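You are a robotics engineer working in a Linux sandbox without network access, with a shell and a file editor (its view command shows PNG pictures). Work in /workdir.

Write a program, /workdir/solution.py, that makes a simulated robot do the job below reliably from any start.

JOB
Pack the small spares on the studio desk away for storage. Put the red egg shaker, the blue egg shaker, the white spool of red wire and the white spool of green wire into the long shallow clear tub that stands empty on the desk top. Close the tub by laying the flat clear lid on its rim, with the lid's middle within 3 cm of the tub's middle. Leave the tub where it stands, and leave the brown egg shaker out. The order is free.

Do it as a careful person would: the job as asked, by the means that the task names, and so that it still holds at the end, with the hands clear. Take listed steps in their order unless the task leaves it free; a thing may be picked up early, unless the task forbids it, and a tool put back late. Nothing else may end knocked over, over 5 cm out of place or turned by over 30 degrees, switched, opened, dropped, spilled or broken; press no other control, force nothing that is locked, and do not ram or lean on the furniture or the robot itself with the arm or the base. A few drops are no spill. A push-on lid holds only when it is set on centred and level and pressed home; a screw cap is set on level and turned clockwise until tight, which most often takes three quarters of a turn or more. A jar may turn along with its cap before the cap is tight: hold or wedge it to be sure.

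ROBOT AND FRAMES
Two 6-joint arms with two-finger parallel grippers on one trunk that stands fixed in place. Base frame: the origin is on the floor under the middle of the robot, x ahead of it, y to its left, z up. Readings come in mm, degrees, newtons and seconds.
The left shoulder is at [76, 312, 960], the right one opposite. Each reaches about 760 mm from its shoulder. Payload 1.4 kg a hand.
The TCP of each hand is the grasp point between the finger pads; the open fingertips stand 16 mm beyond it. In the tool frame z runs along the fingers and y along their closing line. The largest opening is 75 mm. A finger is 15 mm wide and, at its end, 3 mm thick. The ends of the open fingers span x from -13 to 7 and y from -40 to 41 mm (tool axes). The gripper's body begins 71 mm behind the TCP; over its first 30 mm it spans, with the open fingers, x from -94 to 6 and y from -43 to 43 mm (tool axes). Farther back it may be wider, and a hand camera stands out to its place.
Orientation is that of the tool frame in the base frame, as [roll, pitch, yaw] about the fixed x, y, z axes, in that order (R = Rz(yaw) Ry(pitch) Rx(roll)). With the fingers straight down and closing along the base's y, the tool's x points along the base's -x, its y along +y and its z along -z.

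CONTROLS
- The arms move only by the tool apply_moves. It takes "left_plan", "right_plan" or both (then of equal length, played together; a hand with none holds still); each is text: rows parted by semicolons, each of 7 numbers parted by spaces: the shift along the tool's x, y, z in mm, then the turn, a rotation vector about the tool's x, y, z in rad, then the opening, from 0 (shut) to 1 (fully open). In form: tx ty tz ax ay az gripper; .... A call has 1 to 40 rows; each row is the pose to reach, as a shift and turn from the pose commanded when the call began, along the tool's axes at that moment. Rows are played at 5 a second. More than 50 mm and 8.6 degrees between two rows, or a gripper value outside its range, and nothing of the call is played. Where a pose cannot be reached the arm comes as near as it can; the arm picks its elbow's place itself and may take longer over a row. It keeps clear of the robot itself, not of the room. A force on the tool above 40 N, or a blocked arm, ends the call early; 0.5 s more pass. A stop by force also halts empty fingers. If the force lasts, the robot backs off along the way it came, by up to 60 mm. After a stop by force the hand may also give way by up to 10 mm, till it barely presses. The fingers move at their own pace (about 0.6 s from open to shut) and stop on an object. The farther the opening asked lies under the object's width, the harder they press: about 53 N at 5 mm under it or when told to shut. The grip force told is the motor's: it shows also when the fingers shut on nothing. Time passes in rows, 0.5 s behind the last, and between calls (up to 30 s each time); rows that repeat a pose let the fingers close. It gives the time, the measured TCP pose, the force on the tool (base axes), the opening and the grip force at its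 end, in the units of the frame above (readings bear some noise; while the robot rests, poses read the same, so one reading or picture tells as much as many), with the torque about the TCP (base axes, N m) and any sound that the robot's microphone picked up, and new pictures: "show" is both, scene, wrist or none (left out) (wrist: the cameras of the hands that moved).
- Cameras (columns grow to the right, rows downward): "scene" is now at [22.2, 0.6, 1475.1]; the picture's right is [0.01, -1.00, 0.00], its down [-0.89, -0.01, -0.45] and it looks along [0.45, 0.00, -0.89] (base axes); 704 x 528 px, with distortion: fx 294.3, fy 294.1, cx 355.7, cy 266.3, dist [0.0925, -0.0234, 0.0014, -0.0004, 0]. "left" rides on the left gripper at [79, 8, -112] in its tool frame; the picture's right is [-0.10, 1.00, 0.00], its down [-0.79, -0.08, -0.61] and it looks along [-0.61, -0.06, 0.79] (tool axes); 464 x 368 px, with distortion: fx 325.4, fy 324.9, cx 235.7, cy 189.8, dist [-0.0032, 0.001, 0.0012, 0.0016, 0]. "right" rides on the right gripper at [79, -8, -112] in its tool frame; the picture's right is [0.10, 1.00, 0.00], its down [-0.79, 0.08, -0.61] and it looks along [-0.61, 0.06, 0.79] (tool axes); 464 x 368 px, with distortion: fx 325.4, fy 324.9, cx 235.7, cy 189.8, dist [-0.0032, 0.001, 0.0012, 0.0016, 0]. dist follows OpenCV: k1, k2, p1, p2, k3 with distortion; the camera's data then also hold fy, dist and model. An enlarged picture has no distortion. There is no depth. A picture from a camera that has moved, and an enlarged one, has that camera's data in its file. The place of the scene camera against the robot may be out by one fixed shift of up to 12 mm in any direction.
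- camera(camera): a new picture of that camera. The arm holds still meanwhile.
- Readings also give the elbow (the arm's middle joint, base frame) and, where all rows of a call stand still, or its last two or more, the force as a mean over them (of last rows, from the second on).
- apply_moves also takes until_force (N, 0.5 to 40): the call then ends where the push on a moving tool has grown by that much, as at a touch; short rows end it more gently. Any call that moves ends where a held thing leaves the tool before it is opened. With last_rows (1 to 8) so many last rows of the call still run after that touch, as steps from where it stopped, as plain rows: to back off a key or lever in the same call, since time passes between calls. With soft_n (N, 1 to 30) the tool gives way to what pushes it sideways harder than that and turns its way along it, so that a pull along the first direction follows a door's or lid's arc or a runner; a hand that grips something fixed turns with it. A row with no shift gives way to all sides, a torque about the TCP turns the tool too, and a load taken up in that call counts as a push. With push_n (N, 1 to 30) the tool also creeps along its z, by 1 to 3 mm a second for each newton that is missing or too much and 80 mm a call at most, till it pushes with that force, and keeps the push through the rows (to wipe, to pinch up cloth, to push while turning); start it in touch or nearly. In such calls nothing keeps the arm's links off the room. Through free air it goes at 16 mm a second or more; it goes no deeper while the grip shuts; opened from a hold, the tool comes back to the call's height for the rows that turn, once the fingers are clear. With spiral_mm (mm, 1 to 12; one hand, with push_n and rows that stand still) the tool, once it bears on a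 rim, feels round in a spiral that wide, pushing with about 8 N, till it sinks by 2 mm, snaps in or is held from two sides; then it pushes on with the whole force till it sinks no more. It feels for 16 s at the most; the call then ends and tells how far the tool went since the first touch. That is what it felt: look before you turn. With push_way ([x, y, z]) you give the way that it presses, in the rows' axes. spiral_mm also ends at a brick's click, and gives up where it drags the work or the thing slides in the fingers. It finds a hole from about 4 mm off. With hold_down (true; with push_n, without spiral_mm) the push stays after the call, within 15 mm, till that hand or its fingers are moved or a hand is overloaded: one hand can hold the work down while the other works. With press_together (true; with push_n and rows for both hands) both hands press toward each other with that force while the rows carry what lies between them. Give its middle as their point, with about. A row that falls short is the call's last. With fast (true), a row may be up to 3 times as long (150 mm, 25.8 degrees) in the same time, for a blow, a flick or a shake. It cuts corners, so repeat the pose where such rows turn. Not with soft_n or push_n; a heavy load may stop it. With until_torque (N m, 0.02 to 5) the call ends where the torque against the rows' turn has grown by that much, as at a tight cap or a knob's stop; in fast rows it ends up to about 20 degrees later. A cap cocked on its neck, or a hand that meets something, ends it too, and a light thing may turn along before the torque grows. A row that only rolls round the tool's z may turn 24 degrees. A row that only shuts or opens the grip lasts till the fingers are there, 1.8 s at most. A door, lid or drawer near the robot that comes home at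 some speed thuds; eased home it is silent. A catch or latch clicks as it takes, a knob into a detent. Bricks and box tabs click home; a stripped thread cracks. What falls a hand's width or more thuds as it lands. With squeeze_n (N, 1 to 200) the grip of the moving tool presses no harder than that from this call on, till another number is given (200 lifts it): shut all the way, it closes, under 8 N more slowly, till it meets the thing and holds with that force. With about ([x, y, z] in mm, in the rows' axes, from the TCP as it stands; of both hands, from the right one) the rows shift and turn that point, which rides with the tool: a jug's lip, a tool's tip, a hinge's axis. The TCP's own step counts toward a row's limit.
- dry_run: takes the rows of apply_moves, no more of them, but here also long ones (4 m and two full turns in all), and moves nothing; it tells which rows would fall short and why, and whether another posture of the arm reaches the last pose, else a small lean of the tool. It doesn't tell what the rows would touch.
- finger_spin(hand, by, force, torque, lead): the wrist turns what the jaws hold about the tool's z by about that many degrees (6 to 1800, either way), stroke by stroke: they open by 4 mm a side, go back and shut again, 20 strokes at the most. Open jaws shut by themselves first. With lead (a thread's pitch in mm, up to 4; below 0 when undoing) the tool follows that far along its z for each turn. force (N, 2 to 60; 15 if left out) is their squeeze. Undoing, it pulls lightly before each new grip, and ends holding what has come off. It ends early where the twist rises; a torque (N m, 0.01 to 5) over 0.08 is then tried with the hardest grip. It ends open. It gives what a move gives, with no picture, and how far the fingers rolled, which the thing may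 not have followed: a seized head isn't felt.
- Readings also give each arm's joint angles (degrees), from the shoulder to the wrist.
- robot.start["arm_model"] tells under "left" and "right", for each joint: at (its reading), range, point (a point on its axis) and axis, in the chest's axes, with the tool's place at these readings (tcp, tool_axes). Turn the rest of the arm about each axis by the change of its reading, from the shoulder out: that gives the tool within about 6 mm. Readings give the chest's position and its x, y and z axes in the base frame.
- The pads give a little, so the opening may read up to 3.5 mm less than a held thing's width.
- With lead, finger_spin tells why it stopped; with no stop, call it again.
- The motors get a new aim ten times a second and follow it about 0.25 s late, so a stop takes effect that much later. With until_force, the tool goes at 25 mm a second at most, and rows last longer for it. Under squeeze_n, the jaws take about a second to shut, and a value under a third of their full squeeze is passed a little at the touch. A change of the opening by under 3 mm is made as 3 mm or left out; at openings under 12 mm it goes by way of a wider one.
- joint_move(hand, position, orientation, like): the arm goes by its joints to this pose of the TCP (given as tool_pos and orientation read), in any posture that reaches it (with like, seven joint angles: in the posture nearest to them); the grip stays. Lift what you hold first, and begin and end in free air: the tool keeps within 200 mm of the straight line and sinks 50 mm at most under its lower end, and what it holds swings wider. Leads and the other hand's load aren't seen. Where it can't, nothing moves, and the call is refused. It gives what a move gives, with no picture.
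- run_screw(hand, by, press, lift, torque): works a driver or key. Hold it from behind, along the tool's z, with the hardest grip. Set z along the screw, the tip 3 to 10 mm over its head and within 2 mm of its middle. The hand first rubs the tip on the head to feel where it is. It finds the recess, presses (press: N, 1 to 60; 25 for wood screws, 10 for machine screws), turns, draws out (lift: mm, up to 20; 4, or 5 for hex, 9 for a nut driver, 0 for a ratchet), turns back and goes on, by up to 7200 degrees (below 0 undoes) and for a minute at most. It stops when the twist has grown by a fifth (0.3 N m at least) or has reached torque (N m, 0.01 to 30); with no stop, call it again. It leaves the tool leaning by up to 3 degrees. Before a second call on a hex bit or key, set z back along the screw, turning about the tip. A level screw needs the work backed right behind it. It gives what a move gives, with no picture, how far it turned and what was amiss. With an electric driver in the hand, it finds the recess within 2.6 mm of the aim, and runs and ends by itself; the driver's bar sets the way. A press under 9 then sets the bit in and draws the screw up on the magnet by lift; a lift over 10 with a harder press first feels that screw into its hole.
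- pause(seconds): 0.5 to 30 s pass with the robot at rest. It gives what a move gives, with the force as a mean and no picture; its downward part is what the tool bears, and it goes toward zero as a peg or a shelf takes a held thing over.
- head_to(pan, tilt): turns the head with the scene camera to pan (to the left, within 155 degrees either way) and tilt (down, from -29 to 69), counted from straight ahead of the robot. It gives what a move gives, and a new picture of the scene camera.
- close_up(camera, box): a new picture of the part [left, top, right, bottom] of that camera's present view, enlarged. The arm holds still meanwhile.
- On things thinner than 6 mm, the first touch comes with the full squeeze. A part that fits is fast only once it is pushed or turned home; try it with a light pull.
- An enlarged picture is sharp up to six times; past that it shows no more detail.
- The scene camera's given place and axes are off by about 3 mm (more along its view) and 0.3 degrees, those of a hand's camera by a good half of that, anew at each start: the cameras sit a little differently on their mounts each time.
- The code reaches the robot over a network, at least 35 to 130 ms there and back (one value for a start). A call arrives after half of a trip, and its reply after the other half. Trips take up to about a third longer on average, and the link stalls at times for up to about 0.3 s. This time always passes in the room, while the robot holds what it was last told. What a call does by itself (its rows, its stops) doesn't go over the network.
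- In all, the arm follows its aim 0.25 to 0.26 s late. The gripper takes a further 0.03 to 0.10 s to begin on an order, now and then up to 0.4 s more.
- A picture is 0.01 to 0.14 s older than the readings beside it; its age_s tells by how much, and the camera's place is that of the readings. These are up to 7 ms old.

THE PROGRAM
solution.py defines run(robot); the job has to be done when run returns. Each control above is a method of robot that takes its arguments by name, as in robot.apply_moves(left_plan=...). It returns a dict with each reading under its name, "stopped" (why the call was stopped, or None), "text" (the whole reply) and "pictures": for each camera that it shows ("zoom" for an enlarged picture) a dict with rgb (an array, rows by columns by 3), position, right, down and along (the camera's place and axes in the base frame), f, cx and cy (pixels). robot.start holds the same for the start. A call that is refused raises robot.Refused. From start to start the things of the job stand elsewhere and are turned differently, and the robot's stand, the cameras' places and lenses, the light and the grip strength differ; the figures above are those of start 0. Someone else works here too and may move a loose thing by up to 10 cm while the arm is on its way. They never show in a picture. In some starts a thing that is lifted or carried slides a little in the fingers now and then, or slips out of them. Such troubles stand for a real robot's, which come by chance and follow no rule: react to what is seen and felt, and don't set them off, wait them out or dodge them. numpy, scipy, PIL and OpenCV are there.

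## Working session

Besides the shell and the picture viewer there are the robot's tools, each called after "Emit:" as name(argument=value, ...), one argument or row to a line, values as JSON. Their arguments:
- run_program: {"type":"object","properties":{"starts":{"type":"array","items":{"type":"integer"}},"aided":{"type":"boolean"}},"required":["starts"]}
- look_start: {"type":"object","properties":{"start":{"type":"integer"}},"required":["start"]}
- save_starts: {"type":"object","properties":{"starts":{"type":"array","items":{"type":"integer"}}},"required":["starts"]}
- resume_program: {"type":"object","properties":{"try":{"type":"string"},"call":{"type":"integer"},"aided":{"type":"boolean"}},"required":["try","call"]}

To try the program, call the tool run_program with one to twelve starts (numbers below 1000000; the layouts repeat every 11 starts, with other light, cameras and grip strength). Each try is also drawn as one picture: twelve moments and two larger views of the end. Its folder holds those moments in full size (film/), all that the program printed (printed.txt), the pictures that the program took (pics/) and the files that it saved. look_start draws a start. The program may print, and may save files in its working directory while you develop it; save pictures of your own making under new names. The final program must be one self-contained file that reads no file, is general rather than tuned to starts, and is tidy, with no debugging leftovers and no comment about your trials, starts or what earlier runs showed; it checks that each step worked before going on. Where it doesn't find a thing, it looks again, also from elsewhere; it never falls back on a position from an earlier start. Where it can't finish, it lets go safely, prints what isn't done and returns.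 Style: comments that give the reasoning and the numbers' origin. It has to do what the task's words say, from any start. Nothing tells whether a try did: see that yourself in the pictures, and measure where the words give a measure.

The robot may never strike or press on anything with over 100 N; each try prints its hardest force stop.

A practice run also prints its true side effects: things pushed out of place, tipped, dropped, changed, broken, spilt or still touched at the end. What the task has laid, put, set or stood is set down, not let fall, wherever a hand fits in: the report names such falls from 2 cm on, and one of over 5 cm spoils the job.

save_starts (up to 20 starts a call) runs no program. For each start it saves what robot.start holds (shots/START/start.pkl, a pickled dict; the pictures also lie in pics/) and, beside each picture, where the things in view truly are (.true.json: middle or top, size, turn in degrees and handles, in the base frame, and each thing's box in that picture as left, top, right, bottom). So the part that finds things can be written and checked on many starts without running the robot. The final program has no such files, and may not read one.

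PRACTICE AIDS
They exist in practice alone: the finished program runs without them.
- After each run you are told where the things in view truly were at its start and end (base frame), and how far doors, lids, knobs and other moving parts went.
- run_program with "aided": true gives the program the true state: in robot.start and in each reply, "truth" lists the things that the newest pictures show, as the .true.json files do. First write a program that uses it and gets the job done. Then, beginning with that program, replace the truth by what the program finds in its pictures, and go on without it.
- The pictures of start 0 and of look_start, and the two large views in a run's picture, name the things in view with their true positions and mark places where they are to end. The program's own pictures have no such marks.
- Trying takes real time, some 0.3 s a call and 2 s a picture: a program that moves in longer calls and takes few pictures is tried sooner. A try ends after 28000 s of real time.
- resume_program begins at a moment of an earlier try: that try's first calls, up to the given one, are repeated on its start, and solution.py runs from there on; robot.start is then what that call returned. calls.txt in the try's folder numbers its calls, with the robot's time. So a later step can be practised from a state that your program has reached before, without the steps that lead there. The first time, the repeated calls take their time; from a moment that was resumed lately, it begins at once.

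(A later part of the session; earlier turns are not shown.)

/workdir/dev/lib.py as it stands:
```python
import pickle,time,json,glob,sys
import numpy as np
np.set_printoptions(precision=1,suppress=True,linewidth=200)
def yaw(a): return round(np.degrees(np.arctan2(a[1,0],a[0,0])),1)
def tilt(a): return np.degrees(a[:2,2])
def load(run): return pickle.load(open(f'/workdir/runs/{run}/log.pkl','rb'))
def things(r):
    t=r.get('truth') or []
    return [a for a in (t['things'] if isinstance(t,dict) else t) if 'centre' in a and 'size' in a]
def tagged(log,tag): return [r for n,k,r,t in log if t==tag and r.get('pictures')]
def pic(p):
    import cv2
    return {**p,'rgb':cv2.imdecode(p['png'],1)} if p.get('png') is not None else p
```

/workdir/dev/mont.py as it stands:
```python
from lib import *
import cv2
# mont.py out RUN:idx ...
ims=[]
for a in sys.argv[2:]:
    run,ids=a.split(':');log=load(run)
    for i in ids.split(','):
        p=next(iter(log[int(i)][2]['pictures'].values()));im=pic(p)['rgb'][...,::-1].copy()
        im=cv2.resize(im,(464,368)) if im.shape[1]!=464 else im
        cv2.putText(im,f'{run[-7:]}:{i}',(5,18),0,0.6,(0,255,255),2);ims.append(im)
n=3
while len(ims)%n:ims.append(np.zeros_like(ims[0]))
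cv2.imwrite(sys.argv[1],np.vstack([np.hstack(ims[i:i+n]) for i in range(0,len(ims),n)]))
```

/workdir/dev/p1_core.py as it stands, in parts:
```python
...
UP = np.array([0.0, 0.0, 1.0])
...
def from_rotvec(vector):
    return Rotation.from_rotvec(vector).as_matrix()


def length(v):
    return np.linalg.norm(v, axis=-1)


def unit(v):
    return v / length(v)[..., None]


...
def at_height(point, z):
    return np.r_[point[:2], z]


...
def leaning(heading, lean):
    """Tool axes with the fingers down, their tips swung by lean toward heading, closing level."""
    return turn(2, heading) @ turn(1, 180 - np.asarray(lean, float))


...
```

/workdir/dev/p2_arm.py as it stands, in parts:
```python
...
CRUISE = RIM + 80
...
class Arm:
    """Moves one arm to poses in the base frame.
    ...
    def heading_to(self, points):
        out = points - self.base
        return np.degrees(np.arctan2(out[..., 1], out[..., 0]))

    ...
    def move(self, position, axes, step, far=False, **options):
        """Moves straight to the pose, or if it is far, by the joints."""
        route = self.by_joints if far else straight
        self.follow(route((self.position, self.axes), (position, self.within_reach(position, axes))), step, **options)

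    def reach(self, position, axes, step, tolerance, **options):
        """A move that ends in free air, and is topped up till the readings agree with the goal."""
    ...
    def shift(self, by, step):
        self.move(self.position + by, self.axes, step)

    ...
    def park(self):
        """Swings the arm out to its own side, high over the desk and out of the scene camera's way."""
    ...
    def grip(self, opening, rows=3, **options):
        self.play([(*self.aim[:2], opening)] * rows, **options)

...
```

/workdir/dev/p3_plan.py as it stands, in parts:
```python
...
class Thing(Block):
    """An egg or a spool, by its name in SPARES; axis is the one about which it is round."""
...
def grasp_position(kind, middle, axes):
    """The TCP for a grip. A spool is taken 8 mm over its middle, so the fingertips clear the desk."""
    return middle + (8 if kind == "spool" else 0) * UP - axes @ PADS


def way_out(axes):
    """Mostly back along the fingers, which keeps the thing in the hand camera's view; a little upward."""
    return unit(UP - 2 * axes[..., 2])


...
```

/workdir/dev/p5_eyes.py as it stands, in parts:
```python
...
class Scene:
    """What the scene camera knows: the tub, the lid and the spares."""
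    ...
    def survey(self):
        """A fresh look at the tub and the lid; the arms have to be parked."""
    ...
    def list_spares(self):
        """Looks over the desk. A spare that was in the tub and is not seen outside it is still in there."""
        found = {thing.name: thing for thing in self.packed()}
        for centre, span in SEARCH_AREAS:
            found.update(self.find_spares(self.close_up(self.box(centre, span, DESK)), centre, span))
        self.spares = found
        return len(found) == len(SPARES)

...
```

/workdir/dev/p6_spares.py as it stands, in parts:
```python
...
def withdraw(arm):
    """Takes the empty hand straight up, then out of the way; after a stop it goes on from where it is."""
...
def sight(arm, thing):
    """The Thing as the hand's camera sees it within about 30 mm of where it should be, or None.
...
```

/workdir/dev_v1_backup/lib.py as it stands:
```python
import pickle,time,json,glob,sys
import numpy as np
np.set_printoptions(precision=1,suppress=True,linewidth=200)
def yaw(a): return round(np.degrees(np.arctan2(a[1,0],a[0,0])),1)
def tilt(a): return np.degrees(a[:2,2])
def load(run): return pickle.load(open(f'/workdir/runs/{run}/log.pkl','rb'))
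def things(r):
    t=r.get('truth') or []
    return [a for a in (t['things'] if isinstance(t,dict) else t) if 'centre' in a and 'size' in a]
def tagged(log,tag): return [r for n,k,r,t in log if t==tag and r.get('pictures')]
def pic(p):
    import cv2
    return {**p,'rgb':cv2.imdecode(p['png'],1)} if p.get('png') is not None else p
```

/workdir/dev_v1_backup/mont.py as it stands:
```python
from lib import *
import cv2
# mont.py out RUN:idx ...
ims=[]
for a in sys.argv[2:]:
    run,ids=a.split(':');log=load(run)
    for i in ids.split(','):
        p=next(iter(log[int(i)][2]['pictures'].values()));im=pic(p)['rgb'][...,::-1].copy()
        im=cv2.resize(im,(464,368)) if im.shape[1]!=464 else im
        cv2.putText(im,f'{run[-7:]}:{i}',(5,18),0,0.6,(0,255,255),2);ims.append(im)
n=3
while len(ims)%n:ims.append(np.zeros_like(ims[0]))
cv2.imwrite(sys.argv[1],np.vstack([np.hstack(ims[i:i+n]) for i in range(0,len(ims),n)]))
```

Emit:
run_program(
  starts=[36,40,41,42],
  aided=true,
)

```text
start 36: the program ran to its end; ended at 367 s after 195 calls; force stops 0; side effects: none; picture: runs/011_start36/film.png
truly, at the start (base frame, mm): wire spool middle [532.0, 232.0, 835.0], turned -67.0 degrees; clear tub top [594.0, -9.0, 823.0], turned -2.0 degrees; egg shaker middle [628.0, 337.0, 848.0], turned 90.0 degrees; egg shaker middle [546.0, -242.0, 848.0], turned -151.0 degrees; wire spool middle [657.0, -262.0, 835.0], turned -3.0 degrees; tub lid middle [560.0, -420.0, 873.0], turned -90.0 degrees; clear tub middle [594.0, -9.0, 857.0], turned -2.0 degrees; fuse box middle [560.0, -420.0, 845.0], turned -90.0 degrees; white note key middle [529.0, 323.0, 610.0], slid to -0.0 (shut 0.0, open 9.0); controller d key middle [529.0, 252.0, 610.0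], slid to -0.0 (shut 0.0, open 9.0); white note key middle [537.0, 298.0, 610.0], slid to -0.0 (shut 0.0, open 9.0); controller c key middle [537.0, 278.0, 610.0], slid to -0.0 (shut 0.0, open 9.0); white note key middle [529.0, 346.0, 610.0], slid to -0.0 (shut 0.0, open 9.0); controller e key middle [537.0, 227.0, 610.0], slid to -0.0 (shut 0.0, open 9.0); white note key middle [537.0, 372.0, 610.0], slid to -0.0 (shut 0.0, open 9.0); black note key middle [571.0, 311.0, 617.0], slid to -0.0 (shut 0.0, open 9.0)
truly, at the end (base frame, mm): wire spool middle [596.0, 16.0, 839.0], turned -8.0 degrees; clear tub top [594.0, -9.0, 823.0], turned -2.0 degrees; egg shaker middle [587.0, 100.0, 852.0], turned 94.0 degrees; egg shaker middle [551.0, -84.0, 852.0], turned 113.0 degrees; wire spool middle [602.0, -74.0, 839.0], turned 9.0 degrees; tub lid middle [594.0, -9.0, 898.0], turned -2.0 degrees; clear tub middle [594.0, -9.0, 857.0], turned -2.0 degrees; guitar pick middle [430.0, -689.0, 821.0], turned -90.0 degrees; copper tumbler middle [490.0, -725.0, 888.0], turned -90.0 degrees
truly, parts that move: white note key slides from 0 (shut) to 9 (open) mm: -0 at the start, -0 to -0 on the way, -0 at the end; controller d key slides from 0 (shut) to 9 (open) mm: -0 at the start, -0 to -0 on the way, -0 at the end; controller c key slides from 0 (shut) to 9 (open) mm: -0 at the start, -0 to -0 on the way, -0 at the end; controller e key slides from 0 (shut) to 9 (open) mm: -0 at the start, -0 to -0 on the way, -0 at the end; black note key slides from 0 (shut) to 9 (open) mm: -0 at the start, -0 to -0 on the way, -0 at the end; step thirteen pad button slides from 0 (shut) to 3 (open) mm: -0 at the start, -0 to -0 on the way, -0 at the end; step nine pad button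 slides from 0 (shut) to 3 (open) mm: -0 at the start, -0 to -0 on the way, -0 at the end; filter box high knob turns from 0 (shut) to 270 (open) degrees: 135 at the start, 135 to 135 on the way, 135 at the end
The lid lies 1 mm from the tub's middle, turned by 0.5 degrees.

start 40: the program ran to its end; ended at 344 s after 192 calls; force stops 0; side effects: none; picture: runs/011_start40/film.png
truly, at the start (base frame, mm): wire spool middle [475.0, 377.0, 835.0], turned -176.0 degrees; clear tub top [530.0, 0.0, 823.0], turned 0.0 degrees; egg shaker middle [596.0, 319.0, 848.0], turned 169.0 degrees; egg shaker middle [502.0, -253.0, 848.0], turned 105.0 degrees; wire spool middle [576.0, -277.0, 835.0], turned 104.0 degrees; tub lid middle [510.0, -420.0, 873.0], turned -90.0 degrees; clear tub middle [530.0, 0.0, 857.0], turned 0.0 degrees; fuse box middle [510.0, -420.0, 845.0], turned -90.0 degrees; white note key middle [479.0, 511.0, 610.0], slid to -0.0 (shut 0.0, open 9.0); white note key middle [479.0, 487.0, 610.0], slid to -0.0 (shut 0.0, open 9.0); white note key middle [487.0, 536.0, 610.0], slid to -0.0 (shut 0.0, open 9.0); white note key middle [487.0, 556.0, 610.0], slid to -0.0 (shut 0.0, open 9.0); white note key middle [479.0, 581.0, 610.0], slid to -0.0 (shut 0.0, open 9.0); white note key middle [487.0, 462.0, 610.0], slid to -0.0 (shut 0.0, open 9.0); white note key middle [487.0, 442.0, 610.0], slid to -0.0 (shut 0.0, open 9.0); black note key middle [521.0, 523.0, 617.0], slid to -0.0 (shut 0.0, open 9.0)
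truly, at the end (base frame, mm): wire spool middle [523.0, 41.0, 839.0], turned 178.0 degrees; clear tub top [530.0, 0.0, 823.0], turned 0.0 degrees; egg shaker middle [536.0, 108.0, 852.0], turned 86.0 degrees; egg shaker middle [528.0, -125.0, 852.0], turned -171.0 degrees; wire spool middle [525.0, -72.0, 839.0], turned -86.0 degrees; tub lid middle [529.0, 3.0, 898.0], turned 1.0 degrees; clear tub middle [530.0, 0.0, 857.0], turned 0.0 degrees; guitar pick middle [380.0, -689.0, 821.0], turned -90.0 degrees; copper tumbler middle [440.0, -725.0, 888.0], turned -90.0 degrees; fuse box middle [510.0, -420.0, 845.0], turned -90.0 degrees
truly, parts that move: white note key slides from 0 (shut) to 9 (open) mm: -0 at the start, -0 to -0 on the way, -0 at the end; black note key slides from 0 (shut) to 9 (open) mm: -0 at the start, -0 to -0 on the way, -0 at the end; step thirteen pad button slides from 0 (shut) to 3 (open) mm: -0 at the start, -0 to -0 on the way, -0 at the end; filter box low knob turns from 0 (shut) to 270 (open) degrees: 135 at the start, 135 to 135 on the way, 135 at the end; filter box mid knob turns from 0 (shut) to 270 (open) degrees: 135 at the start, 135 to 135 on the way, 135 at the end; filter box high knob turns from 0 (shut) to 270 (open) degrees: 135 at the start, 135 to 135 on the way, 135 at the end; transport save button slides from 0 (shut) to 3 (open) mm: -0 at the start, -0 to -0 on the way, -0 at the end; transport mix fader slides from 0 (shut) to 80 (open) mm: 40 at the start, 40 to 40 on the way, 40 at the end
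The lid lies 3 mm from the tub's middle, turned by 1.0 degrees.

start 41: the program ran to its end; ended at 341 s after 184 calls; force stops 0; side effects: spool t2 on the floor; picture: runs/011_start41/film.png
truly, at the start (base frame, mm): wire spool middle [530.0, 355.0, 835.0], turned -177.0 degrees; clear tub top [536.0, 31.0, 823.0], turned -178.0 degrees; egg shaker middle [595.0, 303.0, 848.0], turned -93.0 degrees; egg shaker middle [504.0, -285.0, 848.0], turned -102.0 degrees; wire spool middle [584.0, -272.0, 835.0], turned -173.0 degrees; tub lid middle [510.0, -420.0, 873.0], turned -90.0 degrees; clear tub middle [536.0, 31.0, 857.0], turned -178.0 degrees; fuse box middle [510.0, -420.0, 845.0], turned -90.0 degrees; white note key middle [479.0, 511.0, 610.0], slid to -0.0 (shut 0.0, open 9.0); white note key middle [479.0, 487.0, 610.0], slid to -0.0 (shut 0.0, open 9.0); white note key middle [487.0, 536.0, 610.0], slid to -0.0 (shut 0.0, open 9.0); white note key middle [487.0, 462.0, 610.0], slid to -0.0 (shut 0.0, open 9.0); white note key middle [487.0, 556.0, 610.0], slid to -0.0 (shut 0.0, open 9.0); white note key middle [479.0, 581.0, 610.0], slid to -0.0 (shut 0.0, open 9.0); white note key middle [487.0, 442.0, 610.0], slid to -0.0 (shut 0.0, open 9.0); white note key middle [479.0, 417.0, 610.0], slid to -0.0 (shut 0.0, open 9.0)
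truly, at the end (base frame, mm): wire spool middle [525.0, 63.0, 839.0], turned -141.0 degrees; clear tub top [536.0, 31.0, 823.0], turned -178.0 degrees; egg shaker middle [562.0, 2.0, 852.0], turned -155.0 degrees; egg shaker middle [544.0, -71.0, 852.0], turned -108.0 degrees; tub lid middle [535.0, 31.0, 898.0], turned 2.0 degrees; clear tub middle [536.0, 31.0, 857.0], turned -178.0 degrees; guitar pick middle [380.0, -689.0, 821.0], turned -90.0 degrees; copper tumbler middle [440.0, -725.0, 888.0], turned -90.0 degrees; fuse box middle [510.0, -420.0, 845.0], turned -90.0 degrees
truly, parts that move: white note key slides from 0 (shut) to 9 (open) mm: -0 at the start, -0 to -0 on the way, -0 at the end; black note key slides from 0 (shut) to 9 (open) mm: -0 at the start, -0 to -0 on the way, -0 at the end; step thirteen pad button slides from 0 (shut) to 3 (open) mm: -0 at the start, -0 to -0 on the way, -0 at the end; filter box low knob turns from 0 (shut) to 270 (open) degrees: 135 at the start, 135 to 135 on the way, 135 at the end; filter box mid knob turns from 0 (shut) to 270 (open) degrees: 135 at the start, 135 to 135 on the way, 135 at the end; filter box high knob turns from 0 (shut) to 270 (open) degrees: 135 at the start, 135 to 135 on the way, 135 at the end; transport save button slides from 0 (shut) to 3 (open) mm: -0 at the start, -0 to -0 on the way, -0 at the end; transport mix fader slides from 0 (shut) to 80 (open) mm: 40 at the start, 40 to 40 on the way, 40 at the end
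The lid lies 1 mm from the tub's middle, turned by -0.2 degrees.

start 42: the program ran to its end; ended at 393 s after 204 calls; force stops 0; side effects: none; picture: runs/011_start42/film.png
truly, at the start (base frame, mm): wire spool middle [549.0, 352.0, 835.0], turned -161.0 degrees; clear tub top [590.0, 76.0, 823.0], turned 7.0 degrees; egg shaker middle [663.0, 308.0, 848.0], turned 40.0 degrees; egg shaker middle [526.0, -276.0, 848.0], turned -76.0 degrees; wire spool middle [616.0, -262.0, 835.0], turned 128.0 degrees; tub lid middle [560.0, -420.0, 873.0], turned -90.0 degrees; clear tub middle [590.0, 76.0, 857.0], turned 7.0 degrees; fuse box middle [560.0, -420.0, 845.0], turned -90.0 degrees; white note key middle [529.0, 511.0, 610.0], slid to -0.0 (shut 0.0, open 9.0); white note key middle [529.0, 487.0, 610.0], slid to -0.0 (shut 0.0, open 9.0); white note key middle [537.0, 536.0, 610.0], slid to -0.0 (shut 0.0, open 9.0); white note key middle [529.0, 581.0, 610.0], slid to -0.0 (shut 0.0, open 9.0); white note key middle [537.0, 556.0, 610.0], slid to -0.0 (shut 0.0, open 9.0); white note key middle [537.0, 462.0, 610.0], slid to -0.0 (shut 0.0, open 9.0); white note key middle [537.0, 442.0, 610.0], slid to -0.0 (shut 0.0, open 9.0); white note key middle [529.0, 417.0, 610.0], slid to -0.0 (shut 0.0, open 9.0)
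truly, at the end (base frame, mm): wire spool middle [587.0, 126.0, 839.0], turned -167.0 degrees; clear tub top [590.0, 76.0, 823.0], turned 7.0 degrees; egg shaker middle [611.0, 58.0, 852.0], turned 19.0 degrees; egg shaker middle [563.0, -16.0, 852.0], turned -153.0 degrees; wire spool middle [619.0, -31.0, 839.0], turned 171.0 degrees; tub lid middle [588.0, 78.0, 898.0], turned 8.0 degrees; clear tub middle [590.0, 76.0, 857.0], turned 7.0 degrees; guitar pick middle [430.0, -689.0, 821.0], turned -90.0 degrees; copper tumbler middle [490.0, -725.0, 888.0], turned -90.0 degrees
truly, parts that move: white note key slides from 0 (shut) to 9 (open) mm: -0 at the start, -0 to -0 on the way, -0 at the end; step thirteen pad button slides from 0 (shut) to 3 (open) mm: -0 at the start, -0 to -0 on the way, -0 at the end; step nine pad button slides from 0 (shut) to 3 (open) mm: -0 at the start, -0 to -0 on the way, -0 at the end; black note key slides from 0 (shut) to 9 (open) mm: -0 at the start, -0 to -0 on the way, -0 at the end; filter box mid knob turns from 0 (shut) to 270 (open) degrees: 135 at the start, 135 to 135 on the way, 135 at the end; filter box low knob turns from 0 (shut) to 270 (open) degrees: 135 at the start, 135 to 135 on the way, 135 at the end; filter box high knob turns from 0 (shut) to 270 (open) degrees: 135 at the start, 135 to 135 on the way, 135 at the end; controller b key slides from 0 (shut) to 9 (open) mm: -0 at the start, -0 to -0 on the way, -0 at the end
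The lid lies 3 mm from the tub's middle, turned by 0.9 degrees.
```

```bash
cd /workdir/dev; python3 an.py 011_start41 | cut -c1-250 | awk 'NR>1' | grep -n "" | sed -n '1,175p' | cut -d: -f2- | grep -v "close_up close_up" | sed 's/lid\[.*//' | tail -95
```

```text
58 c49 pack/approach/sight/look camera spo[530 355 835]y-177t0 sha[595 303 848]y-93t0 sha[544 -71 852]y-108t0 spo[ 584 -272 835]y-173t0 
59    sight (array([532.5, 356.6, 840. ]), array([-0.1,  0. ,  1. ]))
60 c50 pack/approach/reach t89 l [528.2 358.7 845.2] F [0.  1.  1.3] o 74.9 
61 c51 pack/approach/sight/look camera spo[530 355 835]y-177t0 sha[595 303 848]y-93t0 sha[544 -71 852]y-108t0 spo[ 584 -272 835]y-173t0 
62    sight (array([530.3, 357. , 839.9]), array([-0.1,  0. ,  1. ]))
63 c52 pack/approach/reach t90 l [525.  360.  842.6] F [ 6.   1.8 -1.4] o 74.9 
64 c53 pack/approach/reach t91 l [527.4 359.9 848.6] F [7.  2.1 0.1] o 74.9 
65 c54 pack/approach/reach t92 l [525.4 358.9 845.1] F [-7.3 -1.8  0.2] o 74.9 
66 c55 pack/grip t95 l [525.3 358.8 845.1] F [2.3 0.  1.8] o 54.5 
67 c56 pack/carry_into_tub/rise/reach t96 l [521.2 358.4 879. ] F [ 0.1  0.8 -3.3] o 54.5 
68 c57 pack/carry_into_tub/rise/reach t100 l [519.9 357.9 969.8] F [-7.2 -0.5 -3.5] o 54.5 
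69 c58 pack/carry_into_tub/hover/reach t104 l [515.3  55.5 968.9] F [-7.6  4.8 -3.9] o 54.5 
71 c60 pack/carry_into_tub/sight/look camera spo[523 65 955]y-142t5 sha[595 303 848]y-93t0 sha[544 -71 852]y-108t0 spo[ 584 -272 835]y-173t0 
72    sight (array([521.5,  56.9, 964.4]), array([-0.2,  0. ,  1. ]))
73 c61 pack/carry_into_tub/lower/reach t108 l [512.8  55.3 884.9] F [-0.5  0.9  0.2] o 54.5 
74 c62 pack/carry_into_tub/lower/reach t109 l [518.   56.  889.1] F [ 6.1 -3.6 -1. ] o 54.5 
75 c63 pack/carry_into_tub/lower/reach t111 l [515.8  55.6 855.9] F [12.3 -6.8 -0.6] o 54.5 
76 c64 pack/carry_into_tub/lower/reach t112 l [517.   57.1 864.4] F [-7.7  3.9 -3.5] o 54.5 
77 c65 pack/carry_into_tub/lower/reach t113 l [515.2  56.4 858.2] F [ 0.8 -1.2 -1.6] o 54.5 
78 c66 pack/carry_into_tub/lower t115 l [517.2  55.5 852.7] F [ 2.7 -2.2  4. ] o 54.5 
79 c67 pack/grip t116 l [517.1  55.1 851.9] F [0.4 0.1 1.8] o 69.3 
80 c68 pack/withdraw/rise/reach t118 l [519.2  54.5 895.6] F [-2.5  1.5 -1.3] o 69.3 
81 c69 pack/withdraw/rise/reach t122 l [520.8  53.  972.3] F [ 7.1 -2.9  1.9] o 69.3 
82 c70 pack/withdraw/park t130 l [ 154.6  556.3 1032.2] F [1.9 3.4 1.8] o 74.9 
83 c71 pack/withdraw/park joint_move spo[525 63 839]y-141t0 sha[595 303 848]y-93t0 sha[544 -71 852]y-108t0 spo[ 584 -272 835]y-173t0 
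89    survey tub [537.9  27.3] 91.6 lid 0.88 [ 510.4 -424.   871.8] [('red egg', array([546.4, -74.5])), ('red spool', array([527.7,  59.2])), ('blue egg', array([598.6, 299.9])), ('green spool', array([ 584.4, -275.6]))] shift [-4.7  0.   7.1]
90    plan green spool right 50.0 12 50.0 13 [552.9 132.7 838. ]
91 c77 pack/approach/reach t140 r [ 548.4 -247.5  974.3] F [-1.5 -0.2  0.4] o 69.3 
92 c78 pack/approach/reach t142 r [ 548.2 -247.9  900.5] F [-0.1 -0.4  1.5] o 69.3 
93 c79 pack/approach/sight/look camera spo[525 63 839]y-141t0 sha[595 303 848]y-93t0 sha[544 -71 852]y-108t0 spo[ 584 -272 835]y-173t0 
94    sight (array([ 581.5, -271.8,  831.4]), array([-0.1,  0.1,  1. ]))
95 c80 pack/approach/reach t144 r [ 562.1 -257.3  862.9] F [-0.6  1.   0.9] o 69.3 
96 c81 pack/approach/sight/look camera spo[525 63 839]y-141t0 sha[595 303 848]y-93t0 sha[544 -71 852]y-108t0 spo[ 584 -272 835]y-173t0 
97    sight (array([ 580.3, -274.1,  831.3]), array([-0. ,  0.1,  1. ]))
98 c82 pack/approach/reach t146 r [ 576.1 -272.9  833.6] F [-1.7  1.4  0.9] o 69.3 
99 c83 pack/approach/sight/look camera spo[525 63 839]y-141t0 sha[595 303 848]y-93t0 sha[544 -71 852]y-108t0 spo[ 584 -272 835]y-173t0 
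100    sight None
101 c84 pack/approach/reach t147 r [ 577.7 -273.1  835. ] F [ 8.1  3.1 -2.3] o 69.3 
102 c85 pack/grip t149 r [ 578.3 -272.6  835.6] F [3.  1.9 0.2] o 54.1 
103 c86 pack/carry_into_tub/rise/reach t151 r [ 573.7 -273.8  865.9] F [-0.4  0.7 -3.7] o 54.1 
104 c87 pack/carry_into_tub/rise/reach t154 r [ 569.7 -274.7  965.4] F [ 0.3  0.  -4.2] o 53.8 
105 c88 pack/carry_into_tub/hover/reach t159 r [550.1 126.8 963.9] F [-8.  -5.5 -2. ] o 53.8 
106 c89 pack/carry_into_tub/hover/reach t160 r [551.2 128.9 968. ] F [-2.6 -1.5 -2.6] o 53.8 
108 c91 pack/carry_into_tub/sight/look camera spo[525 63 839]y-141t0 sha[595 303 848]y-93t0 sha[544 -71 852]y-108t0 spo[551 134 967]y-63t8 
109    sight (array([555.3, 152.5, 965.5]), array([-0.1, -0.1,  1. ]))
110 c92 pack/carry_into_tub/lower/reach t163 r [549.7 128.2 877.8] F [2.2 1.  0. ] o 53.8 
111 c93 pack/carry_into_tub/lower/reach t164 r [551.5 128.9 853.3] F [-0.2  0.4  0.3] o 53.8 
112 c94 pack/carry_into_tub/lower t166 r [551.4 128.  841.2] F [-1.7 -2.2  0.4] o 53.8 
113 c95 pack/grip t168 r [552.4 129.5 841.3] F [-0.8 -1.3  1.2] o 69.0 
114 c96 pack/withdraw/rise/reach t170 r [549.5 125.3 870.8] F [-7.3 -4.2 -0.5] o 69.0 
115 c97 pack/withdraw/rise/reach t172 r [546.3 122.3 965.1] F [ 5.8  4.7 -0.4] o 69.0 
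116 c98 pack/withdraw/park t181 r [ 206.5 -565.6 1031.4] F [ 1.7 -3.2  1.6] o 71.9 
117 c99 pack/withdraw/park t183 r [ 152.1 -555.  1026.4] F [ 2.2 -3.5  1.5] o 74.9 
118 c100 pack/withdraw/park joint_move spo[525 63 839]y-141t0 sha[595 303 848]y-93t0 sha[544 -71 852]y-108t0 spo[ 138 -571 1021]y158t24 
124    survey tub [536.2  28.1] 91.6 lid 0.87 [ 508.8 -423.2  871.9] [('red egg', array([544.8, -73.8])), ('red spool', array([526.3,  59.9])), ('green spool', array([550.5, 131.1])), ('blue egg', array([596.9, 300.4]))] shift [-6.3  0.7  7.1]
125    plan blue egg left 45.0 31 45.0 17 [555.   -1.4 849. ]
126 c106 pack/approach/reach t192 l [555.5 299.6 970.8] F [ 1.5 -0.8  1.4] o 66.0 
127 c107 pack/approach/reach t194 l [554.4 299.5 904.9] F [0.6 0.5 2.8] o 66.0 
128 c108 pack/approach/sight/look camera spo[525 63 839]y-141t0 sha[595 303 848]y-93t0 sha[544 -71 852]y-108t0 spo[ 138 -571 1021]y158t24 
129    sight (array([594.1, 301.6, 859.9]), array([0., 0., 1.]))
130 c109 pack/approach/reach t196 l [570.6 300.3 882.8] F [-4.5 -0.4  1. ] o 66.0 
131 c110 pack/approach/sight/look camera spo[525 63 839]y-141t0 sha[595 303 848]y-93t0 sha[544 -71 852]y-108t0 spo[ 139 -571 1021]y158t24 
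132    sight (array([595.1, 303. , 857.9]), array([0., 0., 1.]))
133 c111 pack/approach/reach t197 l [589.7 301.6 851.5] F [-3.4  0.   1.4] o 66.0 
134 c112 pack/approach/sight/look camera spo[525 63 839]y-141t0 sha[595 303 848]y-93t0 sha[544 -71 852]y-108t0 spo[ -55 -495  20]y156t0 
135    sight (array([594.3, 304.9, 856.5]), array([0., 0., 1.]))
136 c113 pack/approach/reach t198 l [590.5 302.9 852.2] F [ 2.7 -0.7 -1.9] o 66.0 
137 c114 pack/approach/reach t199 l [590.9 306.1 854.7] F [ 7.4 -0.9 -2.6] o 66.0 
138 c115 pack/approach/reach t200 l [590.1 304.5 852.1] F [-3.5  0.2  1.9] o 66.0 
139 c116 pack/grip t203 l [590.3 305.3 852. ] F [-3.9  0.3  1.3] o 42.6 
140 c117 pack/carry_into_tub/rise/reach t205 l [588.1 306.4 887.2] F [ 0.5  0.3 -3.5] o 42.6 
141 c118 pack/carry_into_tub/rise/reach t207 l [587.  306.3 971.7] F [-2.3 -0.1 -5.5] o 42.6 
142 c119 pack/carry_into_tub/hover/reach t211 l [552.    3.5 970.7] F [-7.8  4.  -3. ] o 42.6 
144 c121 pack/carry_into_tub/sight/look camera spo[525 63 839]y-141t0 sha[558  7 964]y-154t3 sha[544 -71 852]y-108t0 spo[ -55 -495  20]y156t0 
145    sight (array([553.4,   0.9, 975.2]), array([0., 0., 1.]))
146 c122 pack/carry_into_tub/lower/reach t214 l [551.9   2.7 890.3] F [-0.2  1.9  0.7] o 42.6 
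147 c123 pack/carry_into_tub/lower/reach t215 l [552.9   2.2 889.9] F [10.4 -4.  -0.2] o 42.6 
148 c124 pack/carry_into_tub/lower/reach t216 l [551.6   2.  890.3] F [ 1.4 -0.1 -1.5] o 42.6 
149 c125 pack/carry_into_tub/lower/reach t218 l [554.    0.8 866.1] F [-0.2  0.8  2.2] o 42.6 
150 c126 pack/carry_into_tub/lower t220 l [556.5   0.3 858.6] F [ 1.9 -0.5  2.4] o 42.6 
151 c127 pack/grip t221 l [556.5   0.5 858.5] F [ 0.2 -0.4  1. ] o 56.4 
152 c128 pack/withdraw/rise/reach t223 l [557.1   0.9 898.9] F [-0.9  0.9 -1.8] o 56.4 
153 c129 pack/withdraw/rise/reach t225 l [558.2   0.6 977.9] F [-11.    4.1  -4.6] o 56.4 
154 c130 pack/withdraw/park t234 l [ 154.   556.5 1030.2] F [1.4 2.3 2.7] o 74.6 
155 c131 pack/withdraw/park joint_move spo[525 63 839]y-141t0 sha[562  2 852]y-155t0 sha[544 -71 852]y-108t0 spo[ -55 -495  20]y156t0 
161    survey tub [534.5  28.8] 91.6 lid 0.86 [ 507.1 -422.4  872.1] [('red egg', array([543.4, -73. ])), ('red spool', array([524.7,  60.7])), ('green spool', array([548.9, 131.9])), ('blue egg', array([562.1,  -0.1]))] shift [-7.8  1.5  7.1]
164    pinch left [-70.   91.5   0. ] 8
165 c138 move_lid/approach_lid/reach t246 l [656.7  77.1 994.9] F [-10.7   3.9  -0.7] o 71.6 
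166 c139 move_lid/approach_lid/reach t251 l [ 438.4 -299.8  973.5] F [-2.9  4.4  1.7] o 71.6 
169 c142 move_lid/approach_lid/reach t253 l [ 437.5 -300.2  893.6] F [-3.9  4.8  1.9] o 71.6 
172 c145 move_lid/approach_lid/reach t257 l [ 437.2 -329.7  893.3] F [-5.   8.   1.7] o 71.6 
173 c146 move_lid/pinch_lid t261 l [ 438.4 -331.6  898.6] F [-3.1  3.9  1.6] o 10.6 
174 c147 move_lid/pinch_lid/grip t263 l [ 439.3 -334.2  915.8] F [-1.   1.1  1.9] o 5.3 
175 c148 move_lid/lay_lid/reach t264 l [ 437.  -329.3  945.1] F [ 0.   0.7 -1.9] o 5.3 
176 c149 move_lid/lay_lid/reach t266 l [ 437.9 -330.5  963.2] F [ 2.6 -3.  -2. ] o 5.3 
```

View /workdir/runs/011_start41/film.png

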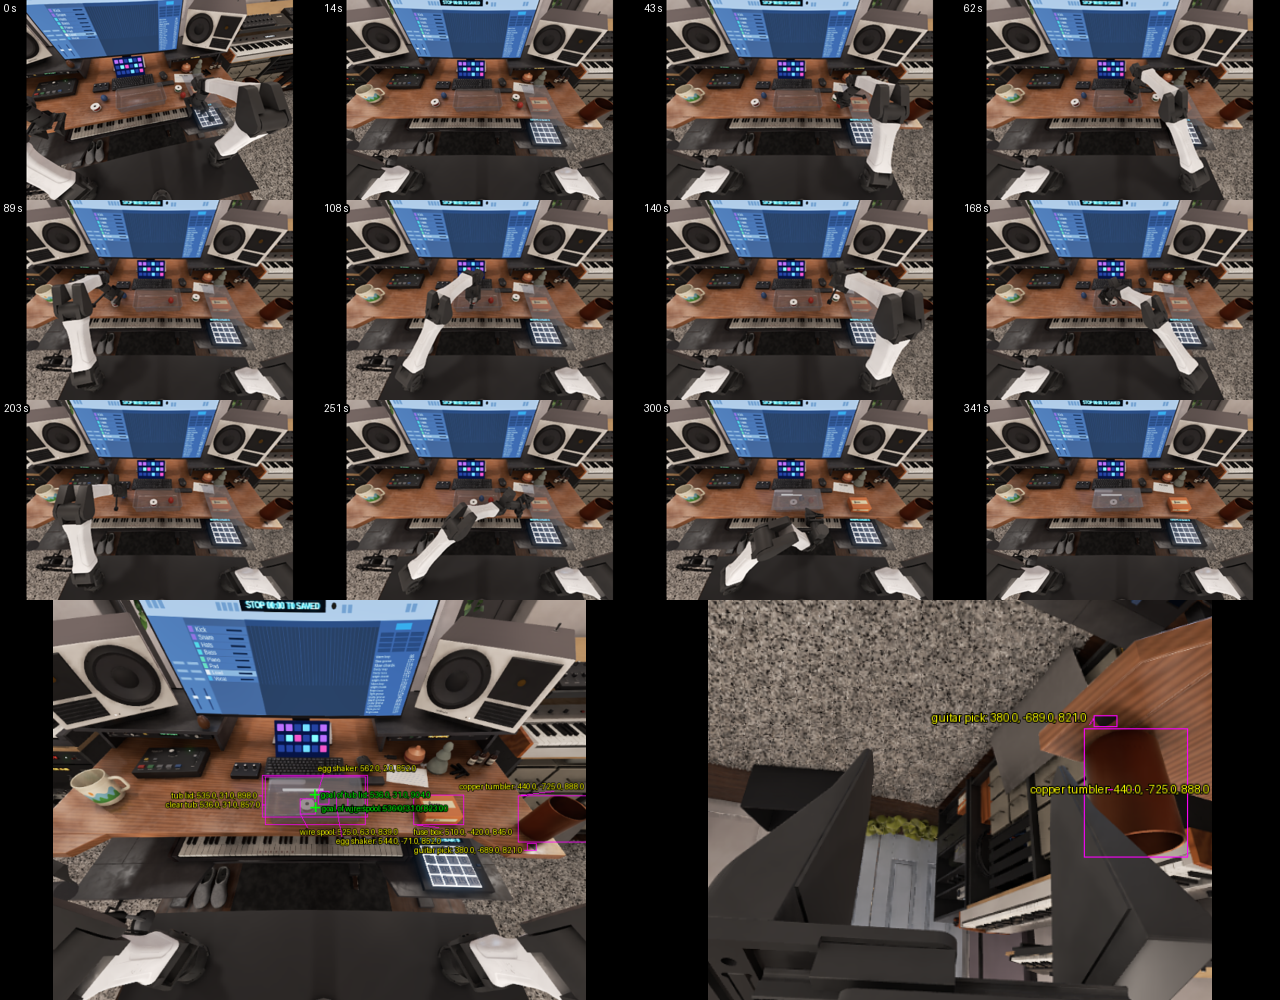

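```bash
cd /workdir/dev; python3 - <<'EOF'
from lib import *
log=load('011_start41')
for i in range(96,119):
    n,k,r,t=log[i]
    if n=='note':continue
    sp=[(a['centre'],a['tilt'],a['yaw']) for a in things(r) if a['name']=='wire spool' and abs(a['centre'][1]-63)>5]
    print(i,n,r.get('t'),r.get('right_tool_pos'),r.get('right_orientation'),r.get('right_opening'),r.get('right_grasp_force'),sp,[l for l in r['text'].split('\n') if 'sound' in l or 'hear' in l])
EOF
python3 mont.py ../pics/a.png 011_start41:96,99,107,108,122,123
```

```text
96 camera None None None None None [([584.0, -272.0, 835.0], 0, -173.0)] []
98 apply_moves 145.5 [576.1, -272.9, 833.6] [-178.9, 49.6, 143.3] 69.3 0.0 [([584.0, -272.0, 835.0], 0, -173.0)] []
99 camera None None None None None [([584.0, -272.0, 835.0], 0, -173.0)] []
101 apply_moves 146.8 [577.7, -273.1, 835.0] [-179.5, 49.8, 143.2] 69.3 0.0 [([584.0, -272.0, 835.0], 0, -173.0)] []
102 apply_moves 149.4 [578.3, -272.6, 835.6] [179.9, 50.1, 142.9] 54.1 27.3 [([582.0, -276.0, 835.0], 1, -171.0)] []
103 apply_moves 151.0 [573.7, -273.8, 865.9] [-178.4, 48.9, 144.2] 54.1 26.6 [([577.0, -277.0, 865.0], 1, -171.0)] []
104 apply_moves 153.6 [569.7, -274.7, 965.4] [-177.0, 47.8, 145.3] 53.8 27.0 [([573.0, -278.0, 964.0], 2, -171.0)] []
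105 apply_moves 158.8 [550.1, 126.8, 963.9] [-176.0, 54.3, -105.9] 53.8 26.6 [([549.0, 132.0, 964.0], 7, -64.0)] []
106 apply_moves 160.1 [551.2, 128.9, 968.0] [-174.3, 55.3, -104.2] 53.8 26.4 [([551.0, 134.0, 967.0], 8, -63.0)] []
107 close_up None None None None None [([551.0, 134.0, 967.0], 8, -63.0)] []
108 camera None None None None None [([551.0, 134.0, 967.0], 8, -63.0)] []
110 apply_moves 162.7 [549.7, 128.2, 877.8] [-179.6, 49.6, -108.3] 53.8 26.3 [([550.0, 133.0, 876.0], 3, -63.0)] []
111 apply_moves 164.5 [551.5, 128.9, 853.3] [-179.4, 50.0, -108.3] 53.8 26.5 [([552.0, 135.0, 852.0], 3, -63.0)] []
112 apply_moves 166.3 [551.4, 128.0, 841.2] [-179.5, 49.8, -108.4] 53.8 26.7 [([551.0, 134.0, 840.0], 3, -63.0)] []
113 apply_moves 167.7 [552.4, 129.5, 841.3] [-179.2, 50.4, -108.2] 69.0 0.1 [([559.0, 133.0, 841.0], 3, -64.0)] []
114 apply_moves 169.5 [549.5, 125.3, 870.8] [179.1, 48.9, -109.7] 69.0 0.0 [([555.0, 130.0, 869.0], 2, -64.0)] []
115 apply_moves 171.9 [546.3, 122.3, 965.1] [-175.7, 54.5, -105.9] 69.0 0.1 [([551.0, 128.0, 964.0], 8, -64.0)] []
116 apply_moves 180.6 [206.5, -565.6, 1031.4] [179.0, 25.9, 119.8] 71.9 0.0 [([197.0, -581.0, 1027.0], 22, 168.0)] []
117 apply_moves 182.8 [152.1, -555.0, 1026.4] [179.8, 24.0, 109.7] 74.9 0.0 [([139.0, -570.0, 1021.0], 24, 158.0)] []
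118 joint_move 183.6 [153.2, -555.1, 1026.1] [180.0, 24.0, 109.9] 74.9 0.1 [([138.0, -571.0, 1021.0], 24, 158.0)] []
```

View /workdir/pics/a.png

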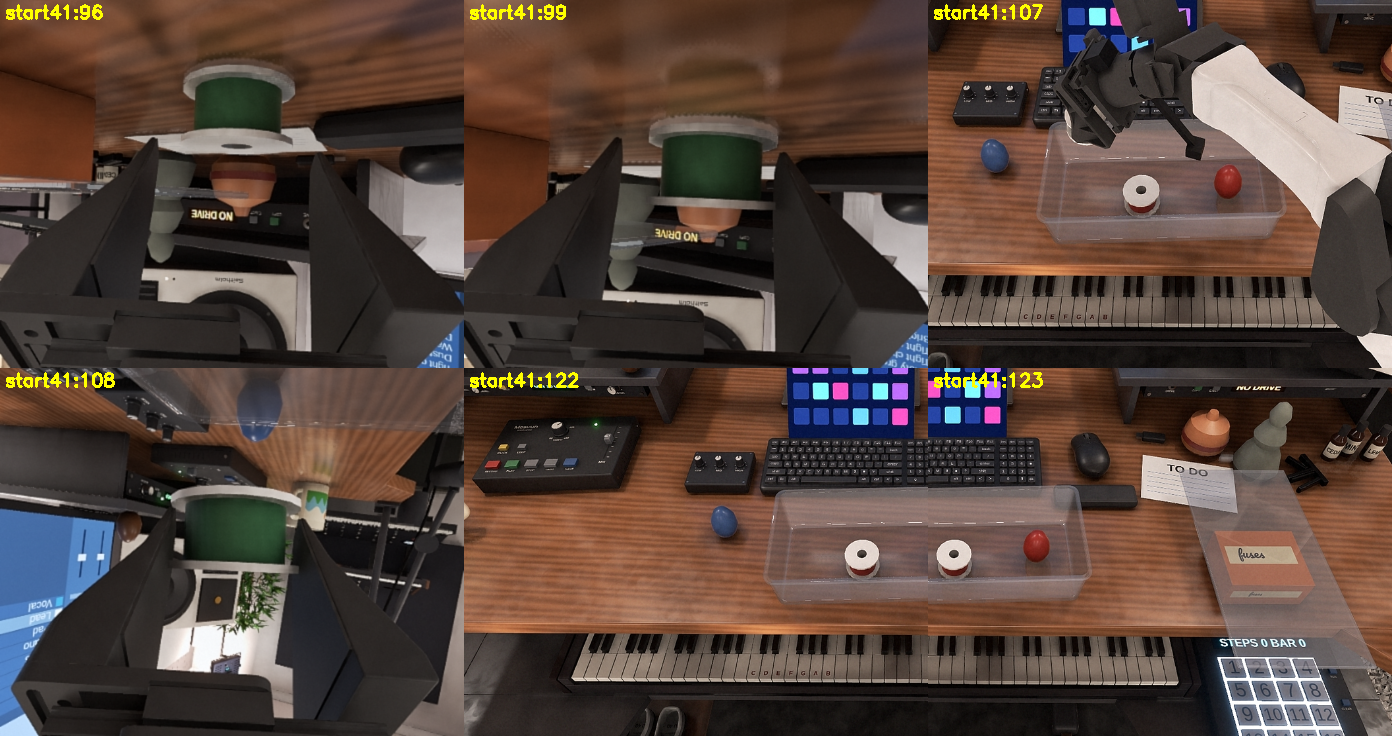

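```bash
cd /workdir/dev; sed -n '88,100p' ../runs/011_start41/calls.txt | cut -c1-200; cat > exp2.py <<'EOF'
import pickle
def sp(r):
    t=r['truth'];t=t['things'] if isinstance(t,dict) else t
    return [(a['centre'],a.get('tilt')) for a in t if a['name']=='wire spool' and abs(a['centre'][1]-63)>5]
def mk(robot,name):
    if 'arm_model' not in robot.start:
        print('no model')
    a=Arm(robot,name)
    return a
def run(robot):
    a=mk(robot,'right');p0,ax=a.position.copy(),a.axes.copy()
    def say(w):
        r=robot.pause(seconds=0.5);print(w,r['right_tool_pos'],r['right_opening'],sp(r))
    say('start')
    a.move(p0+40*UP,ax,15);say('up')
    a.grip(0,squeeze_n=8);say('shut')
    a.move(p0+10*UP,ax,10);a.move(p0,ax,5);say('down')
    a.grip(69);say('open')
    a.move(p0+15*UP,ax,15);say('up15')
    a.move(p0,ax,5);say('down')
    a.move(p0-4*UP,ax,5);say('press')
    a.move(p0+15*UP,ax,15);say('up15')
    a.move(p0,ax,5);say('down')
    for s in(1,-1):
        a.move(p0,from_rotvec(np.radians(8*s)*unit(ax[:,2]*[1,1,0]))@ax,8);say('roll')
    a.move(p0+15*UP,ax,15);say('up15')
EOF
cat p1_core.py p2_arm.py exp2.py > ../solution.py
```

```text
88 158.8 s apply_moves
89 160.1 s apply_moves
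90 160.2 s close_up
91 160.4 s camera
92 162.7 s apply_moves
93 164.5 s apply_moves
94 166.3 s apply_moves
95 167.7 s apply_moves
96 169.5 s apply_moves
97 171.9 s apply_moves
98 180.6 s apply_moves
99 182.8 s apply_moves
100 183.6 s joint_move
```

Emit:
resume_program(
  try="011_start41",
  call=95,
  aided=true,
)

```text
start 41: the program ran to its end; ended at 216 s after 27 calls; force stops 0; side effects: none; picture: runs/012_start41/film.png
truly, at the start (base frame, mm): wire spool middle [530.0, 355.0, 835.0], turned -177.0 degrees; clear tub top [536.0, 31.0, 823.0], turned -178.0 degrees; egg shaker middle [595.0, 303.0, 848.0], turned -93.0 degrees; egg shaker middle [504.0, -285.0, 848.0], turned -102.0 degrees; wire spool middle [584.0, -272.0, 835.0], turned -173.0 degrees; tub lid middle [510.0, -420.0, 873.0], turned -90.0 degrees; clear tub middle [536.0, 31.0, 857.0], turned -178.0 degrees; fuse box middle [510.0, -420.0, 845.0], turned -90.0 degrees; white note key middle [479.0, 511.0, 610.0], slid to -0.0 (shut 0.0, open 9.0); white note key middle [479.0, 487.0, 610.0], slid to -0.0 (shut 0.0, open 9.0); white note key middle [487.0, 536.0, 610.0], slid to -0.0 (shut 0.0, open 9.0); white note key middle [487.0, 462.0, 610.0], slid to -0.0 (shut 0.0, open 9.0); white note key middle [487.0, 556.0, 610.0], slid to -0.0 (shut 0.0, open 9.0); white note key middle [479.0, 581.0, 610.0], slid to -0.0 (shut 0.0, open 9.0); white note key middle [487.0, 442.0, 610.0], slid to -0.0 (shut 0.0, open 9.0); white note key middle [479.0, 417.0, 610.0], slid to -0.0 (shut 0.0, open 9.0)
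truly, at the end (base frame, mm): wire spool middle [525.0, 63.0, 839.0], turned -141.0 degrees; clear tub top [536.0, 31.0, 823.0], turned -178.0 degrees; egg shaker middle [595.0, 303.0, 848.0], turned -93.0 degrees; egg shaker middle [544.0, -71.0, 852.0], turned -108.0 degrees; wire spool middle [558.0, 147.0, 839.0], turned -63.0 degrees; tub lid middle [510.0, -420.0, 873.0], turned -90.0 degrees; clear tub middle [536.0, 31.0, 857.0], turned -178.0 degrees; keyboard middle [740.0, 85.0, 836.0], turned -90.0 degrees; black note key middle [521.0, 147.0, 617.0], slid to -0.0 (shut 0.0, open 9.0); black note key middle [521.0, 100.0, 617.0], slid to -0.0 (shut 0.0, open 9.0); black note key middle [521.0, 170.0, 617.0], slid to -0.0 (shut 0.0, open 9.0); black note key middle [521.0, 76.0, 617.0], slid to -0.0 (shut 0.0, open 9.0); black note key middle [521.0, 194.0, 617.0], slid to -0.0 (shut 0.0, open 9.0); filter box high knob middle [731.0, 302.0, 850.0], turned to 135.0 degrees (shut 0.0, open 270.0); controller b key middle [487.0, 133.0, 610.0], slid to -0.0 (shut 0.0, open 9.0); white note key middle [487.0, 113.0, 610.0], slid to -0.0 (shut 0.0, open 9.0)
truly, parts that move: white note key slides from 0 (shut) to 9 (open) mm: -0 at the start, -0 to -0 on the way, -0 at the end; black note key slides from 0 (shut) to 9 (open) mm: -0 at the start, -0 to -0 on the way, -0 at the end; step thirteen pad button slides from 0 (shut) to 3 (open) mm: -0 at the start, -0 to -0 on the way, -0 at the end; filter box low knob turns from 0 (shut) to 270 (open) degrees: 135 at the start, 135 to 135 on the way, 135 at the end; filter box mid knob turns from 0 (shut) to 270 (open) degrees: 135 at the start, 135 to 135 on the way, 135 at the end; filter box high knob turns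 from 0 (shut) to 270 (open) degrees: 135 at the start, 135 to 135 on the way, 135 at the end; transport save button slides from 0 (shut) to 3 (open) mm: -0 at the start, -0 to -0 on the way, -0 at the end; transport mix fader slides from 0 (shut) to 80 (open) mm: 40 at the start, 40 to 40 on the way, 40 at the end
start [552.4, 129.3, 841.3] 69.0 [([559.0, 133.0, 841.0], 3)]
up [548.4, 125.2, 858.9] 69.0 [([554.0, 130.0, 857.0], 1)]
shut [550.2, 127.4, 863.8] 54.8 [([548.0, 133.0, 839.0], 0)]
down [558.9, 140.9, 861.7] 54.8 [([558.0, 147.0, 840.0], 2)]
open [553.8, 134.0, 840.0] 68.6 [([558.0, 147.0, 839.0], 0)]
up15 [553.1, 130.9, 853.8] 68.6 [([558.0, 147.0, 839.0], 0)]
down [553.7, 132.3, 846.4] 68.6 [([558.0, 147.0, 839.0], 0)]
press [552.1, 131.7, 836.7] 68.6 [([558.0, 147.0, 839.0], 0)]
up15 [553.7, 130.4, 852.4] 68.6 [([558.0, 147.0, 839.0], 0)]
down [553.3, 132.4, 845.4] 68.6 [([558.0, 147.0, 839.0], 0)]
roll [557.1, 133.3, 839.7] 68.6 [([558.0, 147.0, 839.0], 0)]
roll [553.3, 132.2, 841.1] 68.6 [([558.0, 147.0, 839.0], 0)]
up15 [553.6, 131.2, 852.8] 68.6 [([558.0, 147.0, 839.0], 0)]
```

```bash
cd /workdir/dev; cat > exp3.py <<'EOF'
def run(robot):
    rng=np.random.default_rng(int(robot.start['left_tool_pos'][0]*10))
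    scene, arms = Scene(robot), [Arm(robot, "left"), Arm(robot, "right")]
    for arm in arms:
        arm.shift(np.array([-15, 0, 60]), 20);arm.park()
    scene.survey();scene.list_spares()
    a=arms[0];th=scene.spares['red spool'];home=th.middle.copy()
    def sp():
        r=robot.pause(seconds=0.5);t=r['truth'];t=t['things'] if isinstance(t,dict) else t
        return min([x for x in t if x['name']=='wire spool'],key=lambda x:length(x['centre']-home))
    first=True
    for n in range(60):
        lean=[50,35,45,20,50,40][n%6];sq=[25,10,50,25,16][n%5]
        ax=leaning(a.heading_to(th.middle),lean)
        g=lambda off:grasp_position('spool',th.middle,ax)+off*way_out(ax)
        if first:a.reach(at_height(g(75),CRUISE),ax,40,12,far=True,opening=75);first=False
        a.reach(g(40),ax,30,6,opening=75)
        s=sight(a,th)
        if s is None: print('lost');break
        th=s
        jit=rng.normal(size=3)*[2,2,2.5]
        a.reach(g(0)+jit,ax,20,3);p=a.position.copy()
        a.grip(0,rows=5,squeeze_n=sq);o1=a.opening
        a.move(p+50*UP,ax,25);a.move(p+50*UP+[0,30,0],ax,40);o2=a.opening;c1=sp()
        q=at_height(p+(home-th.middle),p[2])
        a.move(q+12*UP,ax,25);a.move(q+UP*rng.uniform(-3,2),ax,5)
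        c2=sp();a.grip(69);c3=sp();a.shift(25*UP,15);c4=sp()
        stuck=c4['centre'][2]>842
        print(n,lean,sq,np.round(jit),o1,o2,'tilt',c1['tilt'],'z',c2['centre'][2],'move',np.round(np.array(c3['centre'])-c2['centre']),'STUCK' if stuck else '')
        if stuck:
            a.move(q+3*UP,ax,10);a.grip(60);a.grip(75);a.shift(25*UP,15);print('   after',sp()['centre'])
        th=Thing(th.name,home+[0,0,th.middle[2]-home[2]])
    withdraw(a)
EOF
cat p1_core.py p2_arm.py p3_plan.py p4_see.py p5_eyes.py p6_spares.py exp3.py > ../solution.py
```

```text
(no output)
```

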